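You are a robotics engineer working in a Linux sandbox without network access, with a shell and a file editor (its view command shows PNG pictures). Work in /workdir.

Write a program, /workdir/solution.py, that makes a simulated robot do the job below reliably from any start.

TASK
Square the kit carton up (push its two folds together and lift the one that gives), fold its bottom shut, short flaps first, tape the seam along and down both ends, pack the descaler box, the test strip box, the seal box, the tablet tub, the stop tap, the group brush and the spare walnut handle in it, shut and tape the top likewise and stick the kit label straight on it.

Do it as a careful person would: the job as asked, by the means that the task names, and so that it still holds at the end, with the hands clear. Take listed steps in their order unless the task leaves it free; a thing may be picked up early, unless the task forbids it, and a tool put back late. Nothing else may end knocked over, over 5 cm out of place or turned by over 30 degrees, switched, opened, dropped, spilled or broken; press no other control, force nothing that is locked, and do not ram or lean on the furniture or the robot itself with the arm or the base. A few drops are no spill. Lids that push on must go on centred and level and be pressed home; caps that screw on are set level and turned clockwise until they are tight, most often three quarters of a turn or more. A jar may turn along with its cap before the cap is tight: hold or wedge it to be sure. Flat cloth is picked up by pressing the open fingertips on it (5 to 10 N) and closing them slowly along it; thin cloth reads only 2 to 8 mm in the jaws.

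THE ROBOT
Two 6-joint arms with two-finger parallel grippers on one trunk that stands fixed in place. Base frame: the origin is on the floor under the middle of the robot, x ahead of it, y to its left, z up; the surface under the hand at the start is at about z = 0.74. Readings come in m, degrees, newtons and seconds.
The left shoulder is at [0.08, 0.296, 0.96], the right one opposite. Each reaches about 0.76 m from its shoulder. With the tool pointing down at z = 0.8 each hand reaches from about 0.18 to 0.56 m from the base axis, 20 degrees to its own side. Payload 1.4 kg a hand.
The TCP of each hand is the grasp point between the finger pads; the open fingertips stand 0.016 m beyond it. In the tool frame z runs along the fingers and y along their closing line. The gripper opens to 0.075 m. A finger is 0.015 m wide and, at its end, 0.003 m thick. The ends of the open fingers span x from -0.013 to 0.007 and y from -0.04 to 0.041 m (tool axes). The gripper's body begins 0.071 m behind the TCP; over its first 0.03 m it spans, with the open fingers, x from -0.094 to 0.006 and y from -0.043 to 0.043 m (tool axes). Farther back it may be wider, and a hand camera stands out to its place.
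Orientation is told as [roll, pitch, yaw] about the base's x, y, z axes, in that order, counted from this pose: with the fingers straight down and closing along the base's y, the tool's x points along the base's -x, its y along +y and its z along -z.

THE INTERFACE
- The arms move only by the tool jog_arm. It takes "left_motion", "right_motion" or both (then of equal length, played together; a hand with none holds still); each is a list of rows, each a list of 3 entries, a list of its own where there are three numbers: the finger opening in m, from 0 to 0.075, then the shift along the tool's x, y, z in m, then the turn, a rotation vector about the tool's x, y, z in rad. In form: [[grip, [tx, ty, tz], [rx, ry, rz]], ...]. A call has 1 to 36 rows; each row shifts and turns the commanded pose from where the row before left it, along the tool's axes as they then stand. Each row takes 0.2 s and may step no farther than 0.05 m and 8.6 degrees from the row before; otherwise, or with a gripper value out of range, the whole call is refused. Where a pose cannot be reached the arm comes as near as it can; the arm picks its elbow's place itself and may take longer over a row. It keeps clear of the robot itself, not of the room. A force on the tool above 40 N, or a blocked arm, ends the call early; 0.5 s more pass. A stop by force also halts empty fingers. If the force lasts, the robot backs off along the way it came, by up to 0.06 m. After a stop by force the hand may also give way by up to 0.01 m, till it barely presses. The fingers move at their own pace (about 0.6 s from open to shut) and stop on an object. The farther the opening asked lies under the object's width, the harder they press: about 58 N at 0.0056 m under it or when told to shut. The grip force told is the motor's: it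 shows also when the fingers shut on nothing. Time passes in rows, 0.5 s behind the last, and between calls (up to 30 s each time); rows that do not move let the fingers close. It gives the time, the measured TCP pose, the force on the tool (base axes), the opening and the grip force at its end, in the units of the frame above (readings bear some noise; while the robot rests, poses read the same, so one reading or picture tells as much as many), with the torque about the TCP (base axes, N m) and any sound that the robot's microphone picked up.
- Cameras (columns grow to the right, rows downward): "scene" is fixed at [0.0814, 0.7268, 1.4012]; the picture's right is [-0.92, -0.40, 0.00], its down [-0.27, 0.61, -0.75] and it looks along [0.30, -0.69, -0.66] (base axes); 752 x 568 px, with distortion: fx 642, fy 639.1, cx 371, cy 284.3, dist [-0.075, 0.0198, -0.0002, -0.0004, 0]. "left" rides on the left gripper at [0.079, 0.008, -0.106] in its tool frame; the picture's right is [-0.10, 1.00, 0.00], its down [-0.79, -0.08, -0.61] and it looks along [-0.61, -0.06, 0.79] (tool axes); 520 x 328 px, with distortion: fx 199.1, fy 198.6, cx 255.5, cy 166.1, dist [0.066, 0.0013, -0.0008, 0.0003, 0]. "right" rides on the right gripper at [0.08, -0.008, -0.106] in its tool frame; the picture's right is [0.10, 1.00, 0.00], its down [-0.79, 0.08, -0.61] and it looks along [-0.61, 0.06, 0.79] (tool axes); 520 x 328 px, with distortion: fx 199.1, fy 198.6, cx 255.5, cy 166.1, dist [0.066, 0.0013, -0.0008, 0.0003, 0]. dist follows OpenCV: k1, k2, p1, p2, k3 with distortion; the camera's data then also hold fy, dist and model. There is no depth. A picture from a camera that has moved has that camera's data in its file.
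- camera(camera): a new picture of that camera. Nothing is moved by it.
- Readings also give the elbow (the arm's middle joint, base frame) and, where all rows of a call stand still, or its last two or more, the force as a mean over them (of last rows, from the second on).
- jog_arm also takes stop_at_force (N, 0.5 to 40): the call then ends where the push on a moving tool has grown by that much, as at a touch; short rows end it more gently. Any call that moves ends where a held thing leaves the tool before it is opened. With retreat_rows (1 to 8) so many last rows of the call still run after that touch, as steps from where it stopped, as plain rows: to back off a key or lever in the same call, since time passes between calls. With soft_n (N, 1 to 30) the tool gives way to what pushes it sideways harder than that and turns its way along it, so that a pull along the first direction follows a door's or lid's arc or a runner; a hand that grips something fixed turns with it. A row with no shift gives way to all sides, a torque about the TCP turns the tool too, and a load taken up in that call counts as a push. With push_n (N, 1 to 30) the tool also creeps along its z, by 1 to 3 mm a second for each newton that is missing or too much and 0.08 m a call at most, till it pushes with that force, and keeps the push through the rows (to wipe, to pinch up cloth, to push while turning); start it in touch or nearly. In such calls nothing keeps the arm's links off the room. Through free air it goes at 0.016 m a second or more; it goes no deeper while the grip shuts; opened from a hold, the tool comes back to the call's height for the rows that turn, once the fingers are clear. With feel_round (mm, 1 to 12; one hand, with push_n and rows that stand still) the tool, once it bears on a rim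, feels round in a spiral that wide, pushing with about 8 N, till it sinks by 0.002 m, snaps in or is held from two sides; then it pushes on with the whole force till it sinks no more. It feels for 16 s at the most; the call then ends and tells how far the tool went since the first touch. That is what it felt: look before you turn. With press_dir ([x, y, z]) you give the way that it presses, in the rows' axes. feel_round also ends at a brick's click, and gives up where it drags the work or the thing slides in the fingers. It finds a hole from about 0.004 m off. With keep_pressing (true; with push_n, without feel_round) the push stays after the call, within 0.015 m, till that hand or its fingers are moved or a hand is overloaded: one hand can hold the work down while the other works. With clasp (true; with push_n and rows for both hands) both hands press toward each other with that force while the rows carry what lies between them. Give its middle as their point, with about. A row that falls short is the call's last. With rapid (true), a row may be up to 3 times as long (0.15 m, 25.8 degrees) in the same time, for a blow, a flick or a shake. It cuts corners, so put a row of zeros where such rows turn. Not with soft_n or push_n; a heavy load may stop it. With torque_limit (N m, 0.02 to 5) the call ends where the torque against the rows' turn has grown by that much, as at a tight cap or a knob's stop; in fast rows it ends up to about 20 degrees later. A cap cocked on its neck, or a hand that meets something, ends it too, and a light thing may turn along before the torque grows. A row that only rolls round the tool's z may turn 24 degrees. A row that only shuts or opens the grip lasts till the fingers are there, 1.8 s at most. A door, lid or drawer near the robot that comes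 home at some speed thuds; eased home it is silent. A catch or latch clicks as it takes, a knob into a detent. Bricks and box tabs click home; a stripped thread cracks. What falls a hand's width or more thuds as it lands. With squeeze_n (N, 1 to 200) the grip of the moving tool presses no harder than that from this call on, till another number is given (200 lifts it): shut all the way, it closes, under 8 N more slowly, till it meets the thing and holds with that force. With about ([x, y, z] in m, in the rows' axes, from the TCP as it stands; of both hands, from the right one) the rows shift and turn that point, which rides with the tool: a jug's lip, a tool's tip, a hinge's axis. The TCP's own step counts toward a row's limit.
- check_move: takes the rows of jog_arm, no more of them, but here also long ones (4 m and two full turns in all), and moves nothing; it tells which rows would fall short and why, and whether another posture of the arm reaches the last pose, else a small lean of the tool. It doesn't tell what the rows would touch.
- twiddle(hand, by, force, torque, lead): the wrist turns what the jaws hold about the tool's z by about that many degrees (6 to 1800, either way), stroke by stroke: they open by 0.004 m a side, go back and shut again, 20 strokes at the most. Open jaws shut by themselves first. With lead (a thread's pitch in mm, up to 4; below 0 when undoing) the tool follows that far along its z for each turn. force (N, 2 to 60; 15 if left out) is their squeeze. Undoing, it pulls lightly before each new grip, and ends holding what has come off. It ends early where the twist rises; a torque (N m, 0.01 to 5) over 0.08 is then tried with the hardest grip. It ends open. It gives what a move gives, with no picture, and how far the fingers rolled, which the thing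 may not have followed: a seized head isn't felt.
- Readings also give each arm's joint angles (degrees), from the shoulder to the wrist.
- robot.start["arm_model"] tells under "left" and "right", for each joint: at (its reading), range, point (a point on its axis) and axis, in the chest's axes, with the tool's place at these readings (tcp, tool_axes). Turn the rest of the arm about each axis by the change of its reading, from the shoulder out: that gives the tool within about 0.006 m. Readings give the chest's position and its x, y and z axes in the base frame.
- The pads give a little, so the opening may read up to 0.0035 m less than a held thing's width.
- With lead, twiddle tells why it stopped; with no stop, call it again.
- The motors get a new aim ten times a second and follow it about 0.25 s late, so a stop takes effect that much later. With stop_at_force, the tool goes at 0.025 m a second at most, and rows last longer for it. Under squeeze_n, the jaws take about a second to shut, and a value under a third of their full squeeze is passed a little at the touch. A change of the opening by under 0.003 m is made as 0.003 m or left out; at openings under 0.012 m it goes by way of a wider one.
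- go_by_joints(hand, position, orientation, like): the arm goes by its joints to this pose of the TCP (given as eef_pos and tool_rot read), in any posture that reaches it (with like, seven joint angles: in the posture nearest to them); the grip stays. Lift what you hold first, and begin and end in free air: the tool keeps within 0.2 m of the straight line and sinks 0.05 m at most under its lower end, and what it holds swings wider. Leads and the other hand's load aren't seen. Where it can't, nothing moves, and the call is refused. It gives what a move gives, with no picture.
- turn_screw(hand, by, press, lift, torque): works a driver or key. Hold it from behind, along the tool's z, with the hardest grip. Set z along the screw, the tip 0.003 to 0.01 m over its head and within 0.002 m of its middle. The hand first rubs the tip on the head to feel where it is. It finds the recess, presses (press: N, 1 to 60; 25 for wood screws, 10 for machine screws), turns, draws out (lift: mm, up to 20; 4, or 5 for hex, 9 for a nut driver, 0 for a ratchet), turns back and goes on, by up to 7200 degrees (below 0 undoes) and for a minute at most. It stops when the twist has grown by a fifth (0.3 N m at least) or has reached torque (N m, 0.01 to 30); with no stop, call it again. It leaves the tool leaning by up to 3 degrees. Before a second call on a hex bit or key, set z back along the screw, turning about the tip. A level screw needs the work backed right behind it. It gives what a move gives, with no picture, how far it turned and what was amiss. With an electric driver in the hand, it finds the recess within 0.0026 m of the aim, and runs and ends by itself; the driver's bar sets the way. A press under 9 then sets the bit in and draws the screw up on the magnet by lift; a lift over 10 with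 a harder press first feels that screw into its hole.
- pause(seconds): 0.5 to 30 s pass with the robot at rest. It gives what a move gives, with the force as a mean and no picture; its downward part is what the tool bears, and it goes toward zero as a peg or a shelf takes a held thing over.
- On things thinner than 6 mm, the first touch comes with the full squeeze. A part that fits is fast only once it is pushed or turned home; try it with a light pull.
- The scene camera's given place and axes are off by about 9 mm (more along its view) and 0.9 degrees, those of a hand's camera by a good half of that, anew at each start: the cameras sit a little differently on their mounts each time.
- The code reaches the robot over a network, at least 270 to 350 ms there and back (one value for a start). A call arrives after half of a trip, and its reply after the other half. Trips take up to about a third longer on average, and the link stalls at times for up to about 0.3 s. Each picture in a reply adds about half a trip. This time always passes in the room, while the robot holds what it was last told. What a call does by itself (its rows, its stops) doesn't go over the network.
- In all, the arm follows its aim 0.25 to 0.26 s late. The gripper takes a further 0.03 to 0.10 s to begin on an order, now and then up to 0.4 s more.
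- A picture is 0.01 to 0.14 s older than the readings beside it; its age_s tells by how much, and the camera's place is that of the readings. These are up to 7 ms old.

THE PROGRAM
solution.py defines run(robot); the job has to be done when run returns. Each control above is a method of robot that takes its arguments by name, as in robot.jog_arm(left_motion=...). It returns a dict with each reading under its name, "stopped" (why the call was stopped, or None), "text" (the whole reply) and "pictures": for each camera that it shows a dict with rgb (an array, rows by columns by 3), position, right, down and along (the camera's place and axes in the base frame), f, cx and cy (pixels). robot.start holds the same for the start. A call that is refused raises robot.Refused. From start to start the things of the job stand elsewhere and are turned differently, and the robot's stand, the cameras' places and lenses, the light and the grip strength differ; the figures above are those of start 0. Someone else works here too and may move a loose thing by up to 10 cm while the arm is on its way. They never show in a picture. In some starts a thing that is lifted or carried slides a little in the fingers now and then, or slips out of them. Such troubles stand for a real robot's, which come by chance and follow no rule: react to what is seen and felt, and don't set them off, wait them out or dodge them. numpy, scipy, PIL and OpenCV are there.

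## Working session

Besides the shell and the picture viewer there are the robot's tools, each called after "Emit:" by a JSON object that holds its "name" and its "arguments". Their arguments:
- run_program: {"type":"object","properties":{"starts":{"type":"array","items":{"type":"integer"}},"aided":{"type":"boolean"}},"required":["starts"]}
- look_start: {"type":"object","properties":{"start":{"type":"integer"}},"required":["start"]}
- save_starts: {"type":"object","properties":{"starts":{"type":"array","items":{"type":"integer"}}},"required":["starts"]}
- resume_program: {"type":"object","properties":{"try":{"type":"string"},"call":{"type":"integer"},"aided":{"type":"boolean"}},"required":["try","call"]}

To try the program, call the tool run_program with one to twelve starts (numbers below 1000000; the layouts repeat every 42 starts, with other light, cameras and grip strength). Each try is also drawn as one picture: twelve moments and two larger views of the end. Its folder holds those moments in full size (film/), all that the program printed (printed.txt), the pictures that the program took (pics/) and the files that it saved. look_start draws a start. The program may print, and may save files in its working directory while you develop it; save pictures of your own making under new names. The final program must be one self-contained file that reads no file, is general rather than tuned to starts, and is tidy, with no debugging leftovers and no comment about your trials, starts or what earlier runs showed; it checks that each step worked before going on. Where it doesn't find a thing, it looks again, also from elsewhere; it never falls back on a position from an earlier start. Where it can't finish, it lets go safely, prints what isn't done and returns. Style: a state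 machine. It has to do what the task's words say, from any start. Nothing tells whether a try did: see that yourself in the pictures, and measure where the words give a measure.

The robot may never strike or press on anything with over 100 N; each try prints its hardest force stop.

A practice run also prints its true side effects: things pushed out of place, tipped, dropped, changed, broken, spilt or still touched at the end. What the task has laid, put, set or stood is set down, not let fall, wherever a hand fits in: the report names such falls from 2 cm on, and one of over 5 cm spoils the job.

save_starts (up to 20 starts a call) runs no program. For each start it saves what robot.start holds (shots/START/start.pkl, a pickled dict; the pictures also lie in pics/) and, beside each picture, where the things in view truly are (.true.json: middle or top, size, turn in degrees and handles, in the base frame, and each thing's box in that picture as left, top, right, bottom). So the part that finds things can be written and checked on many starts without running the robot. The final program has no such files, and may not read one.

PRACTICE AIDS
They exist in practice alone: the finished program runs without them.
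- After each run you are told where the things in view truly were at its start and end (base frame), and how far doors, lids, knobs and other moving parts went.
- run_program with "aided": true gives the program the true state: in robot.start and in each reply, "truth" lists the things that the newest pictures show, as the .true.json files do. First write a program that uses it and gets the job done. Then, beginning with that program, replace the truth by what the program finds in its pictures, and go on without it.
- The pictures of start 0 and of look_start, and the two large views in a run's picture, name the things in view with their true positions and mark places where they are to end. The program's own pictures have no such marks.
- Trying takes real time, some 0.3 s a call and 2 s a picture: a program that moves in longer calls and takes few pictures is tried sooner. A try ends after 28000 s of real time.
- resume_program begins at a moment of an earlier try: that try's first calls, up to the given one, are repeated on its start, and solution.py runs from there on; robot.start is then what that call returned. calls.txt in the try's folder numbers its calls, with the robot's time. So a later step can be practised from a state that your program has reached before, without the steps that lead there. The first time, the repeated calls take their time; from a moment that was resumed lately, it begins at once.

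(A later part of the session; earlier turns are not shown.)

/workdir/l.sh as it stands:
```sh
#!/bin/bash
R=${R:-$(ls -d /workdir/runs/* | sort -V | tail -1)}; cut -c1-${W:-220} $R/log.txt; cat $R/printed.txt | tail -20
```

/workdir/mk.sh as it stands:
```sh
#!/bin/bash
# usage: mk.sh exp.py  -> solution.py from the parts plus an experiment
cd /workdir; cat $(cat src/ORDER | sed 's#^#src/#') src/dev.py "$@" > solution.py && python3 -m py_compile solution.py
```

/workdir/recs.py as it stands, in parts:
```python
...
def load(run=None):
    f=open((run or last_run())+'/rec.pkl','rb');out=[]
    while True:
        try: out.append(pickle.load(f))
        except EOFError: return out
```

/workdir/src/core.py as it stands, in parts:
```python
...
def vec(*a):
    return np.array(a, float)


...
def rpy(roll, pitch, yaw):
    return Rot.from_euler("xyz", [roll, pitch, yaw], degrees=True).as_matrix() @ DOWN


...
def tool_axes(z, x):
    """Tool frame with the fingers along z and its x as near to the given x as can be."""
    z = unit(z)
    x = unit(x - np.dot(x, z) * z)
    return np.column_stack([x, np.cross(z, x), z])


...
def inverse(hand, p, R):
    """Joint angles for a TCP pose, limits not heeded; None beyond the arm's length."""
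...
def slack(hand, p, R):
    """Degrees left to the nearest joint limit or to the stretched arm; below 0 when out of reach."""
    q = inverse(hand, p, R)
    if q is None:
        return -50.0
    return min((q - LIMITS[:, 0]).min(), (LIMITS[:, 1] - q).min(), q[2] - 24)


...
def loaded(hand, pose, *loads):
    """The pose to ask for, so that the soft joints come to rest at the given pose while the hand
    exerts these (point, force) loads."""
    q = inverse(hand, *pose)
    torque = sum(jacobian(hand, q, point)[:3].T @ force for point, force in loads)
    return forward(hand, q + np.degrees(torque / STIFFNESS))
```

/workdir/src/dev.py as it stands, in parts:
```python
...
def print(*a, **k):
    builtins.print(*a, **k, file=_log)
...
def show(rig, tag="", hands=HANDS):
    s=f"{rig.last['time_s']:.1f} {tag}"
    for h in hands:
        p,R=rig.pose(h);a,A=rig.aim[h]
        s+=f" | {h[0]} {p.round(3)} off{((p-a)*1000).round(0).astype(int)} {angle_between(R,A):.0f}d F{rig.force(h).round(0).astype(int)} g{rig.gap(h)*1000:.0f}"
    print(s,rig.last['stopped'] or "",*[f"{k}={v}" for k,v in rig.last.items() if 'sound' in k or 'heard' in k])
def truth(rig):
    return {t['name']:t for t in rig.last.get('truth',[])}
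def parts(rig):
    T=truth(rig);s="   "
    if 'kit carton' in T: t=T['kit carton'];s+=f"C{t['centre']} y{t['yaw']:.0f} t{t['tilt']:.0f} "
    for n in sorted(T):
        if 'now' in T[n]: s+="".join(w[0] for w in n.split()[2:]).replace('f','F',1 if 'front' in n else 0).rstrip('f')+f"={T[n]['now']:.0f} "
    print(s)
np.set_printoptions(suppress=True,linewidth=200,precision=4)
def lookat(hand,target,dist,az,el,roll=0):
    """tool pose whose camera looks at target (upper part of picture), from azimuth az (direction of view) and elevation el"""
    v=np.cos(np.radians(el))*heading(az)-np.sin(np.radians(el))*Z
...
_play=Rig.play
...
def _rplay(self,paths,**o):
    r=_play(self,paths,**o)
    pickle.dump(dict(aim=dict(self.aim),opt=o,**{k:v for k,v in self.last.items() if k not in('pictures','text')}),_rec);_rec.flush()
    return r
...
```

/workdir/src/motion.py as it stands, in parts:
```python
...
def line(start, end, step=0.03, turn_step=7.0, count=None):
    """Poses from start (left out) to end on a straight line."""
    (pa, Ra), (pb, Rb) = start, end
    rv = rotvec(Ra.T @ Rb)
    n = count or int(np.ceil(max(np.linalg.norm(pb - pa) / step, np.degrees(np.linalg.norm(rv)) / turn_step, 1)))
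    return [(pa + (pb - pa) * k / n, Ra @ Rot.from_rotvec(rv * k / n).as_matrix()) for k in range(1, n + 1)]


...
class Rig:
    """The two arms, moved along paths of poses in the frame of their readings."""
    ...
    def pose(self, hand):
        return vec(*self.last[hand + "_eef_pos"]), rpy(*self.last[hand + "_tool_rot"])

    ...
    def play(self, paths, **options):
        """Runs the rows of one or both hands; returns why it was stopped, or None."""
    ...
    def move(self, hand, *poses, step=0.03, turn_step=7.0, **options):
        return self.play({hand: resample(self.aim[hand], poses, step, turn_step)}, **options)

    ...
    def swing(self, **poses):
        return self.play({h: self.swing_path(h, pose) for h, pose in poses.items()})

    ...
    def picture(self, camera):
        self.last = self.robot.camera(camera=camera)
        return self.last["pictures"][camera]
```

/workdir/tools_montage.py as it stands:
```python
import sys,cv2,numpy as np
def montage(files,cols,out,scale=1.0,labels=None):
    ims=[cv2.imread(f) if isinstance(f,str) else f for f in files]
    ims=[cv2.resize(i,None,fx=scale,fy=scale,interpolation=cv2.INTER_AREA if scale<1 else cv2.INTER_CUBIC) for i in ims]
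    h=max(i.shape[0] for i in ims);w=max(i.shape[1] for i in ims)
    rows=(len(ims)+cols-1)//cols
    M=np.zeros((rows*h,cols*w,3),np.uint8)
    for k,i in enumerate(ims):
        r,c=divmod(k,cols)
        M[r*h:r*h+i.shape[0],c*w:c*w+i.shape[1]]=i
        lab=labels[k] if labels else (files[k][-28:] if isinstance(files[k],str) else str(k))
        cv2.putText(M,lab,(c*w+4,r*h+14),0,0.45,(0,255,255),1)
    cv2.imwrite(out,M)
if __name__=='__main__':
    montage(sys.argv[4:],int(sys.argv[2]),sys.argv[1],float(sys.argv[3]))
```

```bash
cd /workdir; cat > exp/e5.py <<'E'
def run(robot):
    rig=Rig(robot)
    c=vec(*truth(rig)['kit carton']['centre']);c[2]=0.74
    u=-Y
    lf=c-0.12*u; hinge=c+0.12*u+0.004*Z
    def tool(tip,tilt,side,off=0):
        z=-np.cos(np.radians(tilt))*Z+side*np.sin(np.radians(tilt))*u
        R=tool_axes(z,-X);return tip-0.016*z-off*R[:,1],R
    rig.grip={'left':0.0,'right':0.075}
    dx=0.015*X
    L0=lf-0.012*u+dx;R0=hinge+0.182*u-0.004*Z+dx
    RT=lambda tip,tilt: tool(tip,tilt,-1,-0.0375)
    rig.swing(left=tool(L0+0.07*Z,25,1),right=RT(R0+0.07*Z,30))
    rig.play({'left':line(rig.aim['left'],tool(L0,25,1),count=8),'right':line(rig.aim['right'],RT(R0,30),count=8)});show(rig);parts(rig)
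    L1=lf-0.004*u+dx;R1=hinge+0.162*u-0.004*Z+dx
    rig.play({'left':line(rig.aim['left'],tool(L1,25,1),count=5),'right':line(rig.aim['right'],RT(R1,30),count=5)});show(rig);parts(rig)
    rig.move('left',loaded('left',tool(L1,25,1),(L1,-20*Z)),step=0.01);show(rig)
    rig.picture('scene')
    arc=lambda th:hinge+0.17*(np.cos(np.radians(th))*u+np.sin(np.radians(th))*Z)+dx
    th0=2
    for th1 in [20,40,55,65,75,85,95]:
        P=[RT(arc(th)-0.012*Z-0.008*u,30) for th in np.arange(th0+2.5,th1+.6,2.5)]
        rig.play({'right':P});show(rig,str(th1));parts(rig);th0=th1
    rig.picture('scene')
    rig.move('right',RT(arc(92)-0.045*Z-0.0*u,35),step=0.01);show(rig,'fork');parts(rig)
    rig.move('left',tool(L1-0.02*u+0.02*Z,30,1),tool(L1-0.12*u+0.14*Z,30,1),tool(L1-0.22*u+0.18*Z,10,1));show(rig);parts(rig)
    rig.picture('scene')
    th0=92
    for th1 in (120,140,160):
        P=[tool(arc(th)-0.05*u+0.002*Z,np.interp(th,[92,120],[35,15]),-1,0.0375) for th in np.arange(th0+2,th1+.6,2)]
        rig.move('right',*P);show(rig,str(th1));parts(rig)
        rig.move('right',*P[::-1],(P[0][0]+0.03*Z,P[0][1]));show(rig,'back');parts(rig)
        rig.last=robot.pause(seconds=5);parts(rig)
        rig.picture('scene')
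E
./mk.sh exp/e5.py
```

```text
(no output)
```

Emit:
{"name": "run_program", "arguments": {"starts": [6], "aided": true}}

```text
start 6: the program ran to its end; ended at 84 s after 28 calls; force stops 0; side effects: none; picture: runs/008_start6/film.png
truly, at the start (base frame, m): kit carton middle [0.465, 0.025, 0.742], turned -90.0 degrees; descaler box middle [0.628, 0.293, 0.757], turned -19.0 degrees; kit carton inside top [0.42, 0.025, 0.828], turned -90.0 degrees; test strip box middle [0.329, 0.345, 0.751], turned -60.0 degrees; seal box middle [0.475, 0.264, 0.753], turned 76.0 degrees; tablet tub middle [0.507, 0.365, 0.759], turned 149.0 degrees; stop tap middle [0.431, 0.173, 0.758], turned -6.0 degrees; group brush middle [0.683, 0.19, 0.755], turned 168.0 degrees; spare walnut handle middle [0.71, -0.046, 0.754], turned -17.0 degrees; kit label middle [0.695, -0.2, 0.815], turned -90.0 degrees; blue tape gun middle [0.493, -0.396, 0.769], turned 2.0 degrees; kit carton right bottom flap middle [0.375, -0.18, 0.745], turned to -0.0 degrees (shut 90.0, open 0.0); kit carton back bottom flap middle [0.371, -0.145, 0.752], turned to 0.0 degrees (shut 90.0, open 0.0); kit carton right wall middle [0.465, -0.18, 0.745], turned to 2.0 degrees (shut 90.0, open 0.0); kit carton back wall middle [0.465, -0.145, 0.752], turned to 178.0 degrees (shut 90.0, open 0.0)
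truly, at the end (base frame, m): kit carton middle [0.465, 0.027, 0.742], turned -90.0 degrees; descaler box middle [0.628, 0.293, 0.757], turned -19.0 degrees; kit carton inside top [0.42, 0.027, 0.828], turned -90.0 degrees; test strip box middle [0.329, 0.345, 0.751], turned -60.0 degrees; seal box middle [0.475, 0.264, 0.753], turned 76.0 degrees; tablet tub middle [0.507, 0.365, 0.759], turned 149.0 degrees; stop tap middle [0.431, 0.173, 0.758], turned -6.0 degrees; group brush middle [0.683, 0.19, 0.755], turned 168.0 degrees; spare walnut handle middle [0.71, -0.046, 0.754], turned -17.0 degrees; kit label middle [0.695, -0.2, 0.815], turned -90.0 degrees; kit carton back wall middle [0.465, -0.143, 0.752], turned to 178.0 degrees (shut 90.0, open 0.0); kit carton back top flap middle [0.558, -0.143, 0.752], turned to 0.0 degrees (shut 90.0, open 0.0); kit carton back bottom flap middle [0.371, -0.143, 0.752], turned to 0.0 degrees (shut 90.0, open 0.0); kit carton front top flap middle [0.559, 0.027, 0.742], turned to 0.0 degrees (shut 90.0, open 0.0); kit carton left wall middle [0.465, 0.062, 0.749], turned to 2.0 degrees (shut 90.0, open 0.0); kit carton front bottom flap middle [0.371, 0.027, 0.742], turned to 0.0 degrees (shut 90.0, open 0.0)
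truly, parts that move: kit carton right bottom flap turns from 90 (shut) to 0 (open) degrees: -0 at the start, -0 to -0 on the way, -0 at the end; kit carton back bottom flap turns from 90 (shut) to 0 (open) degrees: 0 at the start, 0 to 0 on the way, 0 at the end; kit carton right wall turns from 90 (shut) to 0 (open) degrees: 2 at the start, 2 to 2 on the way, 2 at the end; kit carton back wall turns from 90 (shut) to 0 (open) degrees: 178 at the start, 178 to 178 on the way, 178 at the end; kit carton left wall turns from 90 (shut) to 0 (open) degrees: 2 at the start, 2 to 2 on the way, 2 at the end; kit carton left top flap turns from 90 (shut) to 0 (open) degrees: 0 at the start, 0 to 0 on the way, 0 at the end; kit carton back top flap turns from 90 (shut) to 0 (open) degrees: 0 at the start, 0 to 0 on the way, 0 at the end; kit carton left bottom flap turns from 90 (shut) to 0 (open) degrees: 0 at the start, 0 to 0 on the way, 0 at the end
```

```bash
cd /workdir; ./l.sh; python3 crop.py a 3 1.1 0.46 0.0 0.85 0.3 '*scene'
```

```text
5.7  | l [0.481 0.164 0.758] off[1 0 3] 0d F[ 0 -1  2] g0 | r [ 0.481 -0.253  0.776] off[ 1 -1  3] 1d F[-1  0  1] g75 
   C[0.465, 0.025, 0.742] y-90 t0 bt=0 bw=178 lt=0 lw=2 rb=-0 rw=2 
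7.6  | l [0.48  0.159 0.758] off[0 3 3] 0d F[-2  1  0] g0 | r [ 0.482 -0.244  0.775] off[  2 -11   2] 2d F[ 0 -4  2] g75 
   C[0.465, 0.025, 0.742] y-90 t0 bt=0 bw=178 lt=0 lw=2 rb=-0 rw=2 
10.0  | l [0.48  0.161 0.755] off[ 26 -26  64] 10d F[-1  2 22] g0 | r [ 0.482 -0.238  0.775] off[ 2 -6  3] 1d F[1 0 1] g75 
12.8 20 | l [0.479 0.161 0.756] off[ 26 -26  64] 10d F[ 0  1 21] g0 | r [ 0.479 -0.226  0.815] off[-1 -4 -6] 1d F[-1 -1 -1] g75 
   C[0.465, 0.027, 0.742] y-90 t0 bt=0 bw=178 lt=0 lw=2 rb=-0 rw=2 
15.3 40 | l [0.479 0.161 0.756] off[ 26 -26  64] 10d F[ 0  1 22] g0 | r [ 0.48  -0.196  0.867] off[ 0 -3 -7] 1d F[0 0 0] g75 
   C[0.465, 0.027, 0.742] y-90 t0 bt=0 bw=178 lb=0 lt=0 lw=2 rw=2 
17.4 55 | l [0.479 0.161 0.756] off[ 26 -26  64] 10d F[ 1  0 21] g0 | r [ 0.48  -0.162  0.898] off[ 0 -2 -6] 1d F[0 0 0] g75 
   C[0.465, 0.027, 0.742] y-90 t0 bw=178 Ft=0 lb=0 lt=0 lw=2 rw=2 
19.0 65 | l [0.479 0.161 0.756] off[ 26 -26  64] 10d F[ 0  1 22] g0 | r [ 0.48  -0.136  0.914] off[ 0 -1 -5] 1d F[-4  0 -2] g75 
   C[0.465, 0.027, 0.742] y-90 t0 bw=178 Fb=0 Ft=0 lb=0 lt=0 lw=2 
20.7 75 | l [0.479 0.161 0.756] off[ 26 -26  64] 10d F[ 0  0 20] g0 | r [ 0.48  -0.106  0.93 ] off[0 0 1] 0d F[-2 -1 -2] g75 
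   C[0.465, 0.027, 0.742] y-90 t0 bw=178 Fb=0 Ft=0 lb=0 lt=0 lw=2 
22.5 85 | l [0.479 0.161 0.756] off[ 26 -26  64] 10d F[-1  1 21] g0 | r [ 0.48  -0.078  0.936] off[-1  0  2] 0d F[-6 -1 -2] g75 
   C[0.465, 0.027, 0.742] y-90 t0 bw=178 Fb=0 Ft=0 lb=0 lt=0 lw=2 
24.2 95 | l [0.479 0.161 0.756] off[ 26 -26  64] 10d F[ 0  1 20] g0 | r [ 0.478 -0.048  0.936] off[-2  0  2] 0d F[ 0  0 -1] g75 
   C[0.465, 0.027, 0.742] y-90 t0 bw=178 Fb=0 Ft=0 lb=0 lt=0 lw=2 
26.4 fork | l [0.479 0.161 0.756] off[ 26 -26  64] 10d F[ 1  0 21] g0 | r [ 0.478 -0.067  0.901] off[-2  1 -3] 1d F[4 0 0] g75 
   C[0.465, 0.027, 0.742] y-90 t0 bw=178 Fb=0 Ft=0 lb=0 lt=0 lw=2 
29.9  | l [0.478 0.362 0.93 ] off[ -2 -10  -6] 2d F[-7 -2 -2] g0 | r [ 0.478 -0.067  0.9  ] off[-2  1 -3] 1d F[0 0 0] g75 
   C[0.465, 0.027, 0.742] y-90 t0 bb=0 bt=0 bw=178 Ft=0 lw=2 rw=2 
33.6 120 | l [0.479 0.362 0.93 ] off[ -1 -10  -6] 2d F[-1  0  0] g0 | r [ 0.474 -0.018  0.894] off[ -6 -18  -5] 4d F[3 1 0] g75 
   C[0.465, 0.027, 0.742] y-90 t0 bw=178 Fb=0 Ft=0 lb=0 lt=0 lw=2 
37.7 back | l [0.479 0.362 0.93 ] off[ -1 -10  -6] 2d F[0 1 0] g0 | r [ 0.476 -0.09   0.932] off[ -4 -17  -7] 4d F[-4  0 -2] g75 
   C[0.465, 0.027, 0.742] y-90 t0 bb=0 bt=0 bw=178 lw=2 rb=-0 rw=2 
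   C[0.465, 0.027, 0.742] y-90 t0 bb=0 bt=0 bw=178 lw=2 rb=-0 rw=2 
48.8 140 | l [0.479 0.362 0.93 ] off[-1 -9 -6] 2d F[-1  0  0] g0 | r [ 0.47  -0.01   0.889] off[-10 -54  28] 4d F[6 2 0] g75 
   C[0.465, 0.027, 0.742] y-90 t0 bw=178 Fb=0 Ft=0 lb=0 lt=0 lw=2 
54.9 back | l [0.479 0.362 0.93 ] off[-1 -9 -6] 2d F[ 0 -1  0] g0 | r [ 0.476 -0.129  0.957] off[ -4 -55  18] 3d F[-2  1 -4] g75 
   C[0.465, 0.027, 0.742] y-90 t0 bb=0 bt=0 bw=178 Ft=0 rb=-0 rw=2 
   C[0.465, 0.027, 0.742] y-90 t0 bb=0 bt=0 bw=178 Ft=0 rb=-0 rw=2 
69.0 160 | l [0.479 0.362 0.93 ] off[-1 -9 -6] 2d F[-1  0  0] g0 | r [0.478 0.028 0.852] off[ -2 -46  42] 5d F[1 1 1] g75 
   C[0.465, 0.027, 0.742] y-90 t0 bw=178 Fb=0 Ft=0 lb=0 lt=0 lw=2 
77.1 back | l [0.479 0.363 0.93 ] off[-1 -9 -6] 2d F[-1 -1  0] g0 | r [ 0.474 -0.128  0.954] off[ -6 -55  16] 4d F[-3  0 -2] g75 
   C[0.465, 0.027, 0.742] y-90 t0 bb=0 bt=0 bw=178 Fb=0 rb=-0 rw=2 
   C[0.465, 0.027, 0.742] y-90 t0 bb=0 bt=0 bw=178 Ft=0 rb=-0 rw=2 
```

```bash
cd /workdir; python3 - <<'E'
s=open('src/dev.py').read()
s=s.replace("    r=_play(self,paths,**o)\n","    for h,P in paths.items():\n        k=[slack(h,*p[:2]) for p in P];i=int(np.argmin(k))\n        if k[i]<0.5: print('!! reach',h,i,len(P),round(k[i],1),P[i][0].round(3),inverse(h,*P[i][:2]))\n    r=_play(self,paths,**o)\n")
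open('src/dev.py','w').write(s)
s=open('exp/e5.py').read()
s=s.replace("R1=hinge+0.162*u","R1=hinge+0.168*u")
s=s.replace("""    rig.move('left',loaded('left',tool(L1,25,1),(L1,-20*Z)),step=0.01);show(rig)
    rig.picture('scene')
""","""    rig.move('left',loaded('left',tool(L1,25,1),(L1,-20*Z+3*u)),step=0.01);show(rig)
    rig.move('right',loaded('right',RT(R1,30),(R1,-7*u-1*Z)),step=0.01);show(rig)
""")
s=s.replace("P=[RT(arc(th)-0.012*Z-0.008*u,30) for th","P=[loaded('right',RT(arc(th)-0.012*Z,30),(arc(th),-np.interp(th,[30,70],[7,0.5])*u)) for th")
s=s.replace("""        P=[tool(arc(th)-0.05*u+0.002*Z,np.interp(th,[92,120],[35,15]),-1,0.0375) for th in np.arange(th0+2,th1+.6,2)]""","""        P=[tool(arc(th)-0.05*u+0.002*Z,35,-1,0.0375) for th in np.arange(th0+2,th1+.6,2)]""")
open('exp/e5.py','w').write(s)
E
./mk.sh exp/e5.py
```

```text
(no output)
```

Emit:
{"name": "run_program", "arguments": {"starts": [6], "aided": true}}

```text
start 6: the program ran to its end; ended at 86 s after 28 calls; force stops 0; side effects: none; picture: runs/009_start6/film.png
truly, at the start (base frame, m): kit carton middle [0.465, 0.025, 0.742], turned -90.0 degrees; descaler box middle [0.628, 0.293, 0.757], turned -19.0 degrees; kit carton inside top [0.42, 0.025, 0.828], turned -90.0 degrees; test strip box middle [0.329, 0.345, 0.751], turned -60.0 degrees; seal box middle [0.475, 0.264, 0.753], turned 76.0 degrees; tablet tub middle [0.507, 0.365, 0.759], turned 149.0 degrees; stop tap middle [0.431, 0.173, 0.758], turned -6.0 degrees; group brush middle [0.683, 0.19, 0.755], turned 168.0 degrees; spare walnut handle middle [0.71, -0.046, 0.754], turned -17.0 degrees; kit label middle [0.695, -0.2, 0.815], turned -90.0 degrees; blue tape gun middle [0.493, -0.396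, 0.769], turned 2.0 degrees; kit carton right bottom flap middle [0.375, -0.18, 0.745], turned to -0.0 degrees (shut 90.0, open 0.0); kit carton back bottom flap middle [0.371, -0.145, 0.752], turned to 0.0 degrees (shut 90.0, open 0.0); kit carton right wall middle [0.465, -0.18, 0.745], turned to 2.0 degrees (shut 90.0, open 0.0); kit carton back wall middle [0.465, -0.145, 0.752], turned to 178.0 degrees (shut 90.0, open 0.0)
truly, at the end (base frame, m): kit carton middle [0.442, 0.201, 0.775], turned -87.0 degrees; descaler box middle [0.628, 0.293, 0.757], turned -19.0 degrees; kit carton inside top [0.398, 0.187, 0.861], turned -87.0 degrees; test strip box middle [0.329, 0.345, 0.751], turned -60.0 degrees; seal box middle [0.477, 0.272, 0.753], turned 81.0 degrees; tablet tub middle [0.507, 0.365, 0.759], turned 149.0 degrees; stop tap middle [0.424, 0.227, 0.758], turned 2.0 degrees; group brush middle [0.683, 0.19, 0.755], turned 168.0 degrees; spare walnut handle middle [0.71, -0.046, 0.754], turned -17.0 degrees; kit label middle [0.695, -0.2, 0.815], turned -90.0 degrees; kit carton right wall middle [0.452, -0.003, 0.75], turned to 2.0 degrees (shut 90.0, open 0.0); kit carton back wall middle [0.45, 0.031, 0.762], turned to 178.0 degrees (shut 90.0, open 0.0); kit carton left wall middle [0.441, 0.235, 0.787], turned to 2.0 degrees (shut 90.0, open 0.0); kit carton left top flap middle [0.53, 0.239, 0.786], turned to 0.3 degrees (shut 90.0, open 0.0); kit carton back top flap middle [0.544, 0.036, 0.762], turned to -0.7 degrees (shut 90.0, open 0.0); kit carton back bottom flap middle [0.356, 0.027, 0.762], turned to -0.3 degrees (shut 90.0, open 0.0)
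truly, parts that move: kit carton right bottom flap turns from 90 (shut) to 0 (open) degrees: -0 at the start, -0 to -0 on the way, 0 at the end; kit carton back bottom flap turns from 90 (shut) to 0 (open) degrees: 0 at the start, -0.3 to 0 on the way, -0.3 at the end; kit carton right wall turns from 90 (shut) to 0 (open) degrees: 2 at the start, 2 to 2.1 on the way, 2 at the end; kit carton back wall turns from 90 (shut) to 0 (open) degrees: 178 at the start, 177.9 to 178 on the way, 178 at the end; kit carton left wall turns from 90 (shut) to 0 (open) degrees: 2 at the start, 2 to 2.1 on the way, 2 at the end; kit carton left top flap turns from 90 (shut) to 0 (open) degrees: 0 at the start, 0 to 0.3 on the way, 0.3 at the end; kit carton back top flap turns from 90 (shut) to 0 (open) degrees: 0 at the start, -0.7 to 0 on the way, -0.7 at the end; kit carton front top flap turns from 90 (shut) to 0 (open) degrees: -0.4 at the start, -0.4 to -0.4 on the way, -0.4 at the end
```

```bash
cd /workdir; ./l.sh; python3 crop.py a 3 1.1 0.46 0.0 0.85 0.3 '*scene'
```

```text
5.7  | l [0.481 0.164 0.758] off[1 0 3] 0d F[ 0 -1  2] g0 | r [ 0.481 -0.253  0.776] off[ 1 -1  3] 1d F[-1  0  1] g75 
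   C[0.465, 0.025, 0.742] y-90 t0 bt=0 bw=178 lt=0 lw=2 rb=-0 rw=2 
7.7  | l [0.48  0.158 0.758] off[0 2 3] 0d F[-2  1  1] g0 | r [ 0.481 -0.248  0.775] off[ 1 -9  2] 1d F[-3 -2  2] g75 
   C[0.465, 0.025, 0.742] y-90 t0 bt=0 bw=178 lt=0 lw=2 rb=-0 rw=2 
9.9  | l [0.479 0.159 0.756] off[ 24 -13  62] 7d F[-1  4 21] g0 | r [ 0.481 -0.244  0.775] off[ 1 -6  2] 1d F[ 1 -2  1] g75 
11.6  | l [0.479 0.159 0.756] off[ 24 -13  62] 7d F[ 0  2 22] g0 | r [ 0.48  -0.231  0.777] off[  5 -25  -4] 5d F[ 0 -6  2] g75 
13.9 20 | l [0.479 0.159 0.756] off[ 24 -13  62] 7d F[-1  2 20] g0 | r [ 0.48  -0.228  0.819] off[  4 -29 -13] 6d F[ 6 -7  0] g75 
   C[0.464, 0.03, 0.754] y-90 t6 bt=0 bw=178 lt=0 lw=2 rb=-0 rw=2 
16.3 40 | l [0.479 0.159 0.756] off[ 24 -13  62] 7d F[-1  3 20] g0 | r [ 0.485 -0.217  0.868] off[  8 -41 -15] 8d F[  0 -10   1] g75 
   C[0.466, 0.032, 0.769] y-89 t13 bt=0 bw=178 lt=0 lw=2 rb=-0 rw=2 
18.4 55 | l [0.479 0.159 0.756] off[ 24 -13  62] 7d F[ 0  3 20] g0 | r [ 0.49  -0.206  0.896] off[ 11 -52 -13] 10d F[ -5 -12   1] g75 
   C[0.467, 0.034, 0.778] y-88 t18 bt=0 bw=178 lt=0 lw=2 rb=-0 rw=2 
20.1 65 | l [0.479 0.159 0.756] off[ 24 -13  62] 7d F[ 0  4 20] g0 | r [ 0.496 -0.198  0.913] off[ 16 -62  -8] 12d F[  1 -12   4] g75 
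   C[0.469, 0.036, 0.784] y-87 t21 bt=0 bw=178 lt=0 lw=2 rb=-0 rw=2 
21.8 75 | l [0.479 0.16  0.756] off[ 24 -13  62] 7d F[ 0  4 20] g0 | r [ 0.499 -0.191  0.923] off[ 20 -79  -7] 15d F[ -2 -16   4] g75 
   C[0.47, 0.037, 0.788] y-86 t23 bt=0 bw=178 lt=0 lw=2 rb=-0 rw=2 
23.5 85 | l [0.479 0.16  0.756] off[ 24 -13  62] 7d F[ 1  2 21] g0 | r [ 0.49  -0.13   0.938] off[ 10 -48   4] 9d F[ -5 -11   5] g75 
   C[0.468, 0.048, 0.809] y-87 t34 bt=0 bw=178 lt=0 lw=2 rb=-0 rw=2 
25.1 95 | l [0.479 0.16  0.756] off[ 24 -13  62] 7d F[ 0  4 21] g0 | r [ 0.493 -0.116  0.957] off[ 13 -63  22] 9d F[  0 -16  13] g75 
   C[0.469, 0.051, 0.814] y-86 t37 bt=0 bw=178 lt=0 lw=2 rb=-0 rw=2 
27.3 fork | l [0.479 0.16  0.756] off[ 24 -13  62] 7d F[ 0  3 21] g0 | r [ 0.495 -0.138  0.922] off[ 15 -71  19] 11d F[ -1 -19  12] g75 
   C[0.469, 0.045, 0.804] y-86 t31 bt=0 bw=178 lt=0 lw=2 rb=-0 rw=2 
!! reach left 12 13 -3.1 [0.48  0.372 0.936] [-12.2335  53.2353  37.8216  91.0829  80.2293 -12.4164]
30.8  | l [0.478 0.362 0.928] off[ -2 -10  -8] 2d F[-5 -2 -3] g0 | r [ 0.482 -0.074  0.915] off[ 2 -6 12] 2d F[ 0 -1  2] g75 
   C[0.442, 0.201, 0.775] y-87 t8 bt=-1 bw=178 lt=0 lw=2 rb=0 rw=2 
35.0 120 | l [0.479 0.362 0.928] off[ -1 -10  -8] 2d F[0 0 0] g0 | r [ 0.479 -0.001  0.888] off[-1 -1  3] 0d F[5 1 1] g75 
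   C[0.442, 0.201, 0.775] y-87 t8 bb=-0 bt=-1 bw=178 lw=2 rb=0 rw=2 
39.0 back | l [0.479 0.362 0.928] off[ -1 -10  -8] 2d F[ 0  0 -1] g0 | r [ 0.48  -0.073  0.93 ] off[ 0  0 -7] 1d F[-7 -1 -1] g75 
   C[0.442, 0.201, 0.775] y-87 t8 bt=-1 bw=178 lt=0 lw=2 rb=0 rw=2 
   C[0.442, 0.201, 0.775] y-87 t8 bt=-1 bw=178 lt=0 lw=2 rb=0 rw=2 
51.3 140 | l [0.479 0.362 0.928] off[-1 -9 -7] 2d F[0 0 0] g0 | r [0.478 0.044 0.85 ] off[-2 -2  3] 0d F[-6 -3  0] g75 
   C[0.442, 0.201, 0.775] y-87 t8 bb=-0 bt=-1 bw=178 Ft=-0 rb=0 rw=2 
57.3 back | l [0.479 0.362 0.929] off[-1 -9 -7] 2d F[0 0 0] g0 | r [ 0.479 -0.073  0.929] off[-1  0 -9] 1d F[-6 -1 -3] g75 
   C[0.442, 0.201, 0.775] y-87 t8 bt=-1 bw=178 lt=0 lw=2 rb=0 rw=2 
   C[0.442, 0.201, 0.775] y-87 t8 bt=-1 bw=178 lt=0 lw=2 rb=0 rw=2 
71.6 160 | l [0.479 0.362 0.929] off[-1 -9 -6] 2d F[1 0 0] g0 | r [0.48  0.075 0.802] off[0 0 6] 0d F[-6 -4  2] g75 
   C[0.442, 0.201, 0.775] y-87 t8 bb=-0 bt=-1 bw=178 Ft=-0 rb=0 rw=2 
79.7 back | l [0.479 0.363 0.93 ] off[-1 -9 -6] 2d F[0 0 0] g0 | r [ 0.479 -0.073  0.928] off[ -1   0 -10] 1d F[1 0 0] g75 
   C[0.442, 0.201, 0.775] y-87 t8 bt=-1 bw=178 lt=0 lw=2 rb=0 rw=2 
   C[0.442, 0.201, 0.775] y-87 t8 bt=-1 bw=178 lt=0 lw=2 rb=0 rw=2 
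```

```bash
cd /workdir; sed -i 's/{T\[n\]\[.now.\]:.0f}/{T[n]["now"]:g}/' src/dev.py; python3 - <<'E'
s=open('/workdir/src/dev.py').read()
import re
i=s.index('def parts(rig)');j=s.index('np.set_printoptions')
s=s[:i]+'''def parts(rig):
    T=truth(rig);s="   "
    if 'kit carton' in T: t=T['kit carton'];s+=f"C{t['centre']} y{t['yaw']:.0f} t{t['tilt']:.0f} "
    w=[T[n]['now'] if 'back' not in n else 180-T[n]['now'] for n in T if n.endswith(' wall')]
    if w: s+=f"th={w[0]:.1f} "
    for n in sorted(T):
        if 'flap' in n and abs(T[n]['now'])>=1: s+="".join(w[0] for w in n.split()[2:4])+f"={T[n]['now']:.0f} "
    print(s)
'''+s[j:]
open('/workdir/src/dev.py','w').write(s)
E
cat > exp/e6.py <<'E'
def run(robot):
    rig=Rig(robot)
    c=vec(*truth(rig)['kit carton']['centre']);c[2]=0.74
    u=-Y
    lf=c-0.12*u; rf=c+0.29*u
    def tool(tip,tilt,side,off=0):
        z=-np.cos(np.radians(tilt))*Z+side*np.sin(np.radians(tilt))*u
        R=tool_axes(z,-X);return tip-0.016*z-off*R[:,1],R
    for y in (-0.27,-0.08):
        rig.swing(right=(vec(0.36,y,0.785),rpy(0,-35,0)));rig.picture('right')
    rig.move('right',(vec(0.36,y,0.85),rpy(0,-25,0)))
    rig.grip={'left':0.0,'right':0.0}
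    L0=lf-0.012*u;R0=rf+0.012*u
    rig.swing(left=tool(L0+0.07*Z,16,1),right=tool(R0+0.07*Z,16,-1))
    rig.play({'left':line(rig.aim['left'],tool(L0,16,1),count=8),'right':line(rig.aim['right'],tool(R0,16,-1),count=8)});show(rig);parts(rig)
    L1=lf-0.005*u;R1=rf+0.005*u
    for P,lift in[(4,0),(10,0),(16,0),(22,0),(28,0),(16,0),(16,0.02),(22,0.02),(28,0.02),(34,0.02)]:
        A=loaded('left',tool(L1,16,1),(L1,P*u-2*Z));B=loaded('right',tool(R1+lift*Z,16,-1),(R1,-P*u))
        rig.play({'left':line(rig.aim['left'],A,count=8),'right':line(rig.aim['right'],B,count=8)});show(rig,f'{P} {lift}');parts(rig)
        if np.linalg.norm(rig.pose('left')[0]-rig.pose('right')[0])<0.38: break
    rig.picture('scene')
E
./mk.sh exp/e6.py
```

```text
(no output)
```

Emit:
{"name": "run_program", "arguments": {"starts": [6], "aided": true}}

```text
start 6: the program ran to its end; ended at 38 s after 18 calls; force stops 0; side effects: wk carton left is still touched; picture: runs/010_start6/film.png
truly, at the start (base frame, m): kit carton middle [0.465, 0.025, 0.742], turned -90.0 degrees; descaler box middle [0.628, 0.293, 0.757], turned -19.0 degrees; kit carton inside top [0.42, 0.025, 0.828], turned -90.0 degrees; test strip box middle [0.329, 0.345, 0.751], turned -60.0 degrees; seal box middle [0.475, 0.264, 0.753], turned 76.0 degrees; tablet tub middle [0.507, 0.365, 0.759], turned 149.0 degrees; stop tap middle [0.431, 0.173, 0.758], turned -6.0 degrees; group brush middle [0.683, 0.19, 0.755], turned 168.0 degrees; spare walnut handle middle [0.71, -0.046, 0.754], turned -17.0 degrees; kit label middle [0.695, -0.2, 0.815], turned -90.0 degrees; blue tape gun middle [0.493, -0.396, 0.769], turned 2.0 degrees; kit carton right bottom flap middle [0.375,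 -0.18, 0.745], turned to -0.0 degrees (shut 90.0, open 0.0); kit carton back bottom flap middle [0.371, -0.145, 0.752], turned to 0.0 degrees (shut 90.0, open 0.0); kit carton right wall middle [0.465, -0.18, 0.745], turned to 2.0 degrees (shut 90.0, open 0.0); kit carton back wall middle [0.465, -0.145, 0.752], turned to 178.0 degrees (shut 90.0, open 0.0)
truly, at the end (base frame, m): kit carton middle [0.466, 0.02, 0.742], turned -89.0 degrees; descaler box middle [0.628, 0.293, 0.757], turned -19.0 degrees; kit carton inside top [0.421, 0.019, 0.829], turned -89.0 degrees; test strip box middle [0.329, 0.345, 0.751], turned -60.0 degrees; seal box middle [0.475, 0.264, 0.753], turned 76.0 degrees; tablet tub middle [0.507, 0.365, 0.759], turned 149.0 degrees; stop tap middle [0.431, 0.173, 0.758], turned -6.0 degrees; group brush middle [0.683, 0.19, 0.755], turned 168.0 degrees; spare walnut handle middle [0.71, -0.046, 0.754], turned -17.0 degrees; kit label middle [0.695, -0.2, 0.815], turned -90.0 degrees; kit carton right wall middle [0.469, -0.185, 0.745], turned to 2.0 degrees (shut 90.0, open 0.0); kit carton left wall middle [0.465, 0.055, 0.749], turned to 2.0 degrees (shut 90.0, open 0.0); kit carton back wall middle [0.468, -0.15, 0.751], turned to 178.0 degrees (shut 90.0, open 0.0); kit carton right bottom flap middle [0.379, -0.187, 0.745], turned to 0.3 degrees (shut 90.0, open 0.0); kit carton left bottom flap middle [0.375, 0.054, 0.749], turned to 0.0 degrees (shut 90.0, open 0.0); kit carton left top flap middle [0.555, 0.056, 0.749], turned to 0.0 degrees (shut 90.0, open 0.0)
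truly, parts that move: kit carton right bottom flap turns from 90 (shut) to 0 (open) degrees: -0 at the start, -0 to 0.3 on the way, 0.3 at the end; kit carton back bottom flap turns from 90 (shut) to 0 (open) degrees: 0 at the start, 0 to 0 on the way, 0 at the end; kit carton right wall turns from 90 (shut) to 0 (open) degrees: 2 at the start, 2 to 2 on the way, 2 at the end; kit carton back wall turns from 90 (shut) to 0 (open) degrees: 178 at the start, 178 to 178 on the way, 178 at the end; kit carton back top flap turns from 90 (shut) to 0 (open) degrees: 0 at the start, 0 to 0 on the way, 0 at the end; kit carton front bottom flap turns from 90 (shut) to 0 (open) degrees: 0 at the start, 0 to 0 on the way, 0 at the end; kit carton left bottom flap turns from 90 (shut) to 0 (open) degrees: 0 at the start, 0 to 0 on the way, 0 at the end; kit carton left wall turns from 90 (shut) to 0 (open) degrees: 2 at the start, 2 to 2 on the way, 2 at the end
```

```bash
cd /workdir; ./l.sh; R=$(ls -d runs/* | tail -1); python3 - <<E
import cv2,glob
from tools_montage import montage
f=sorted(glob.glob('$R/pics/*_right.png'))[1:]
montage([cv2.rotate(cv2.imread(x),cv2.ROTATE_180)[130:] for x in f],2,'tmp/a.png',1.8)
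E
```

```text
12.8  | l [0.466 0.162 0.758] off[1 0 3] 0d F[0 0 1] g0 | r [ 0.467 -0.282  0.758] off[ 2 -1  3] 0d F[ 4 -2  0] g0 
   C[0.465, 0.025, 0.742] y-90 t0 th=2.0 
15.2 4 0 | l [0.465 0.15  0.758] off[ 1 14  3] 2d F[0 3 1] g0 | r [ 0.465 -0.269  0.758] off[  1 -14  -1] 2d F[-4 -2  2] g0 
   C[0.465, 0.024, 0.742] y-90 t0 th=2.0 
17.8 10 0 | l [0.464 0.148 0.759] off[ 0 42 -6] 8d F[2 9 3] g0 | r [ 0.465 -0.267  0.759] off[  5 -42  -7] 8d F[ 1 -9  1] g0 
   C[0.465, 0.024, 0.742] y-90 t0 th=2.0 
20.2 16 0 | l [0.464 0.146 0.759] off[  2  70 -17] 14d F[-1 15  2] g0 | r [ 0.464 -0.266  0.759] off[  9 -69 -16] 14d F[ -4 -14   2] g0 
   C[0.465, 0.024, 0.742] y-90 t0 th=2.0 
22.7 22 0 | l [0.463 0.145 0.759] off[  6  96 -30] 20d F[ 0 20  2] g0 | r [ 0.464 -0.265  0.76 ] off[ 15 -95 -26] 20d F[  1 -20   0] g0 
   C[0.465, 0.024, 0.742] y-90 t0 th=2.0 
25.1 28 0 | l [0.463 0.143 0.76 ] off[ 11 121 -45] 26d F[ 2 26  2] g0 | r [ 0.464 -0.264  0.76 ] off[  21 -119  -38] 25d F[  0 -27   1] g0 
   C[0.466, 0.024, 0.742] y-90 t0 th=2.0 
27.6 16 0 | l [0.464 0.147 0.759] off[  2  70 -17] 14d F[ 2 15  3] g0 | r [ 0.466 -0.266  0.759] off[ 11 -69 -16] 14d F[  0 -14   1] g0 
   C[0.466, 0.024, 0.742] y-90 t0 th=2.0 
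30.0 16 0.02 | l [0.464 0.146 0.759] off[  2  70 -17] 14d F[ 0 15  3] g0 | r [ 0.465 -0.265  0.774] off[ 10 -73 -24] 15d F[  0 -15   0] g0 
   C[0.466, 0.024, 0.746] y-90 t2 th=2.0 
32.7 22 0.02 | l [0.463 0.145 0.76 ] off[  6  96 -30] 20d F[ 4 18  3] g0 | r [ 0.465 -0.264  0.777] off[  16 -100  -33] 22d F[  0 -21   0] g0 
   C[0.466, 0.024, 0.747] y-90 t2 th=2.0 
35.3 28 0.02 | l [0.463 0.143 0.76 ] off[ 11 121 -45] 26d F[ 2 26  4] g0 | r [ 0.464 -0.263  0.779] off[  22 -125  -45] 28d F[ -5 -26   2] g0 
   C[0.466, 0.025, 0.748] y-90 t3 th=2.0 
37.1 34 0.02 | l [0.463 0.154 0.758] off[0 0 0] 0d F[0 0 0] g0 | r [ 0.469 -0.276  0.776] off[0 0 0] 0d F[0 0 2] g0 stopped in row 6 (right hand): the arm was blocked (hand on something outside); the commanded pose is no
   C[0.466, 0.024, 0.742] y-89 t0 th=2.0 
```

View /workdir/tmp/a.png

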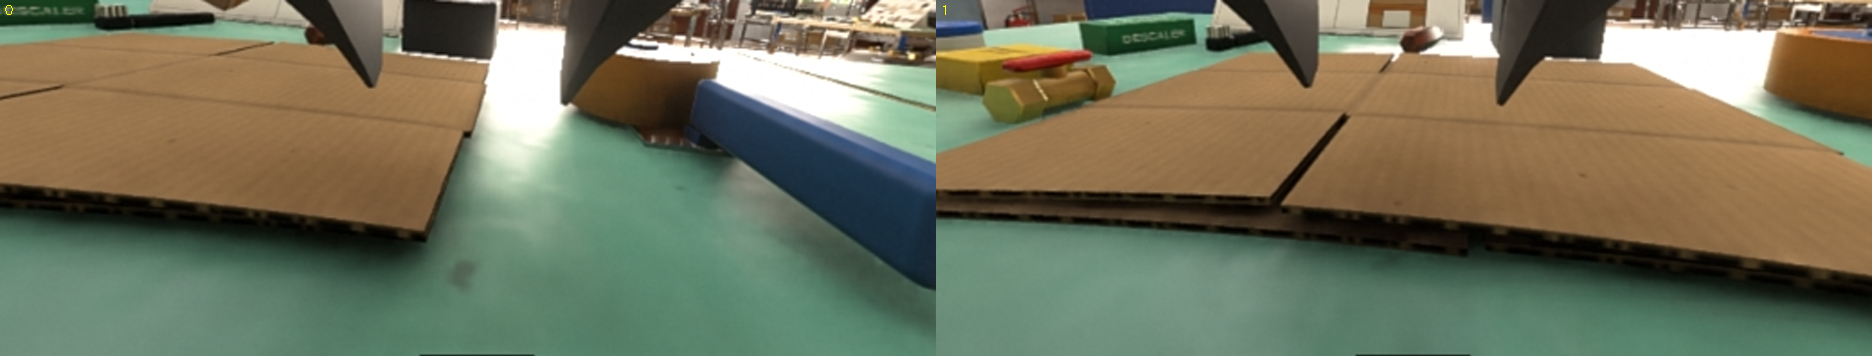

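```bash
cd /workdir
cat > camlib.py <<'E'
import json,cv2,numpy as np
def cam(f): return json.load(open(f))
def Kd(c): return np.array([[c['f'],0,c['cx']],[0,c['fy'],c['cy']],[0,0,1]]),np.array(c['dist'],float)
def ray(c,uv):
    x=cv2.undistortPoints(np.array([[uv]],float),*Kd(c))[0,0]
    return np.array(c['position']),np.array([c['right'],c['down'],c['along']]).T@np.r_[x,1]
def proj(c,P):
    X=(np.atleast_2d(P)-c['position'])@np.array([c['right'],c['down'],c['along']]).T
    return cv2.projectPoints(X,np.zeros(3),np.zeros(3),*Kd(c))[0][:,0]
def onz(c,uv,z):
    o,d=ray(c,uv);return o+d*(z-o[2])/d[2]
E
python3 - <<'E'
from camlib import *
from tools_montage import montage
ims=[]
for s in (1,3,2,5):
    c=cam(f'shots/{s}/pics/000_scene.json');im=cv2.imread(f'shots/{s}/pics/000_scene.png')
    x0,x1,y,z0,z1=-0.10,0.12,0.42,0.85,0.893
    for z in(z0,z1):
        P=np.array([[x0,-y,z],[x1,-y,z],[x1,y,z],[x0,y,z],[x0,-y,z]])
        P=np.concatenate([np.linspace(a,b,20) for a,b in zip(P,P[1:])])
        cv2.polylines(im,[proj(c,P).astype(np.int32)],False,(0,0,255) if z==z1 else (0,255,0),1)
    ims.append(im[150:,250:] if s in(1,2) else im[150:,:502])
montage(ims,4,'tmp/a.png',0.95)
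E
```

```text
(no output)
```

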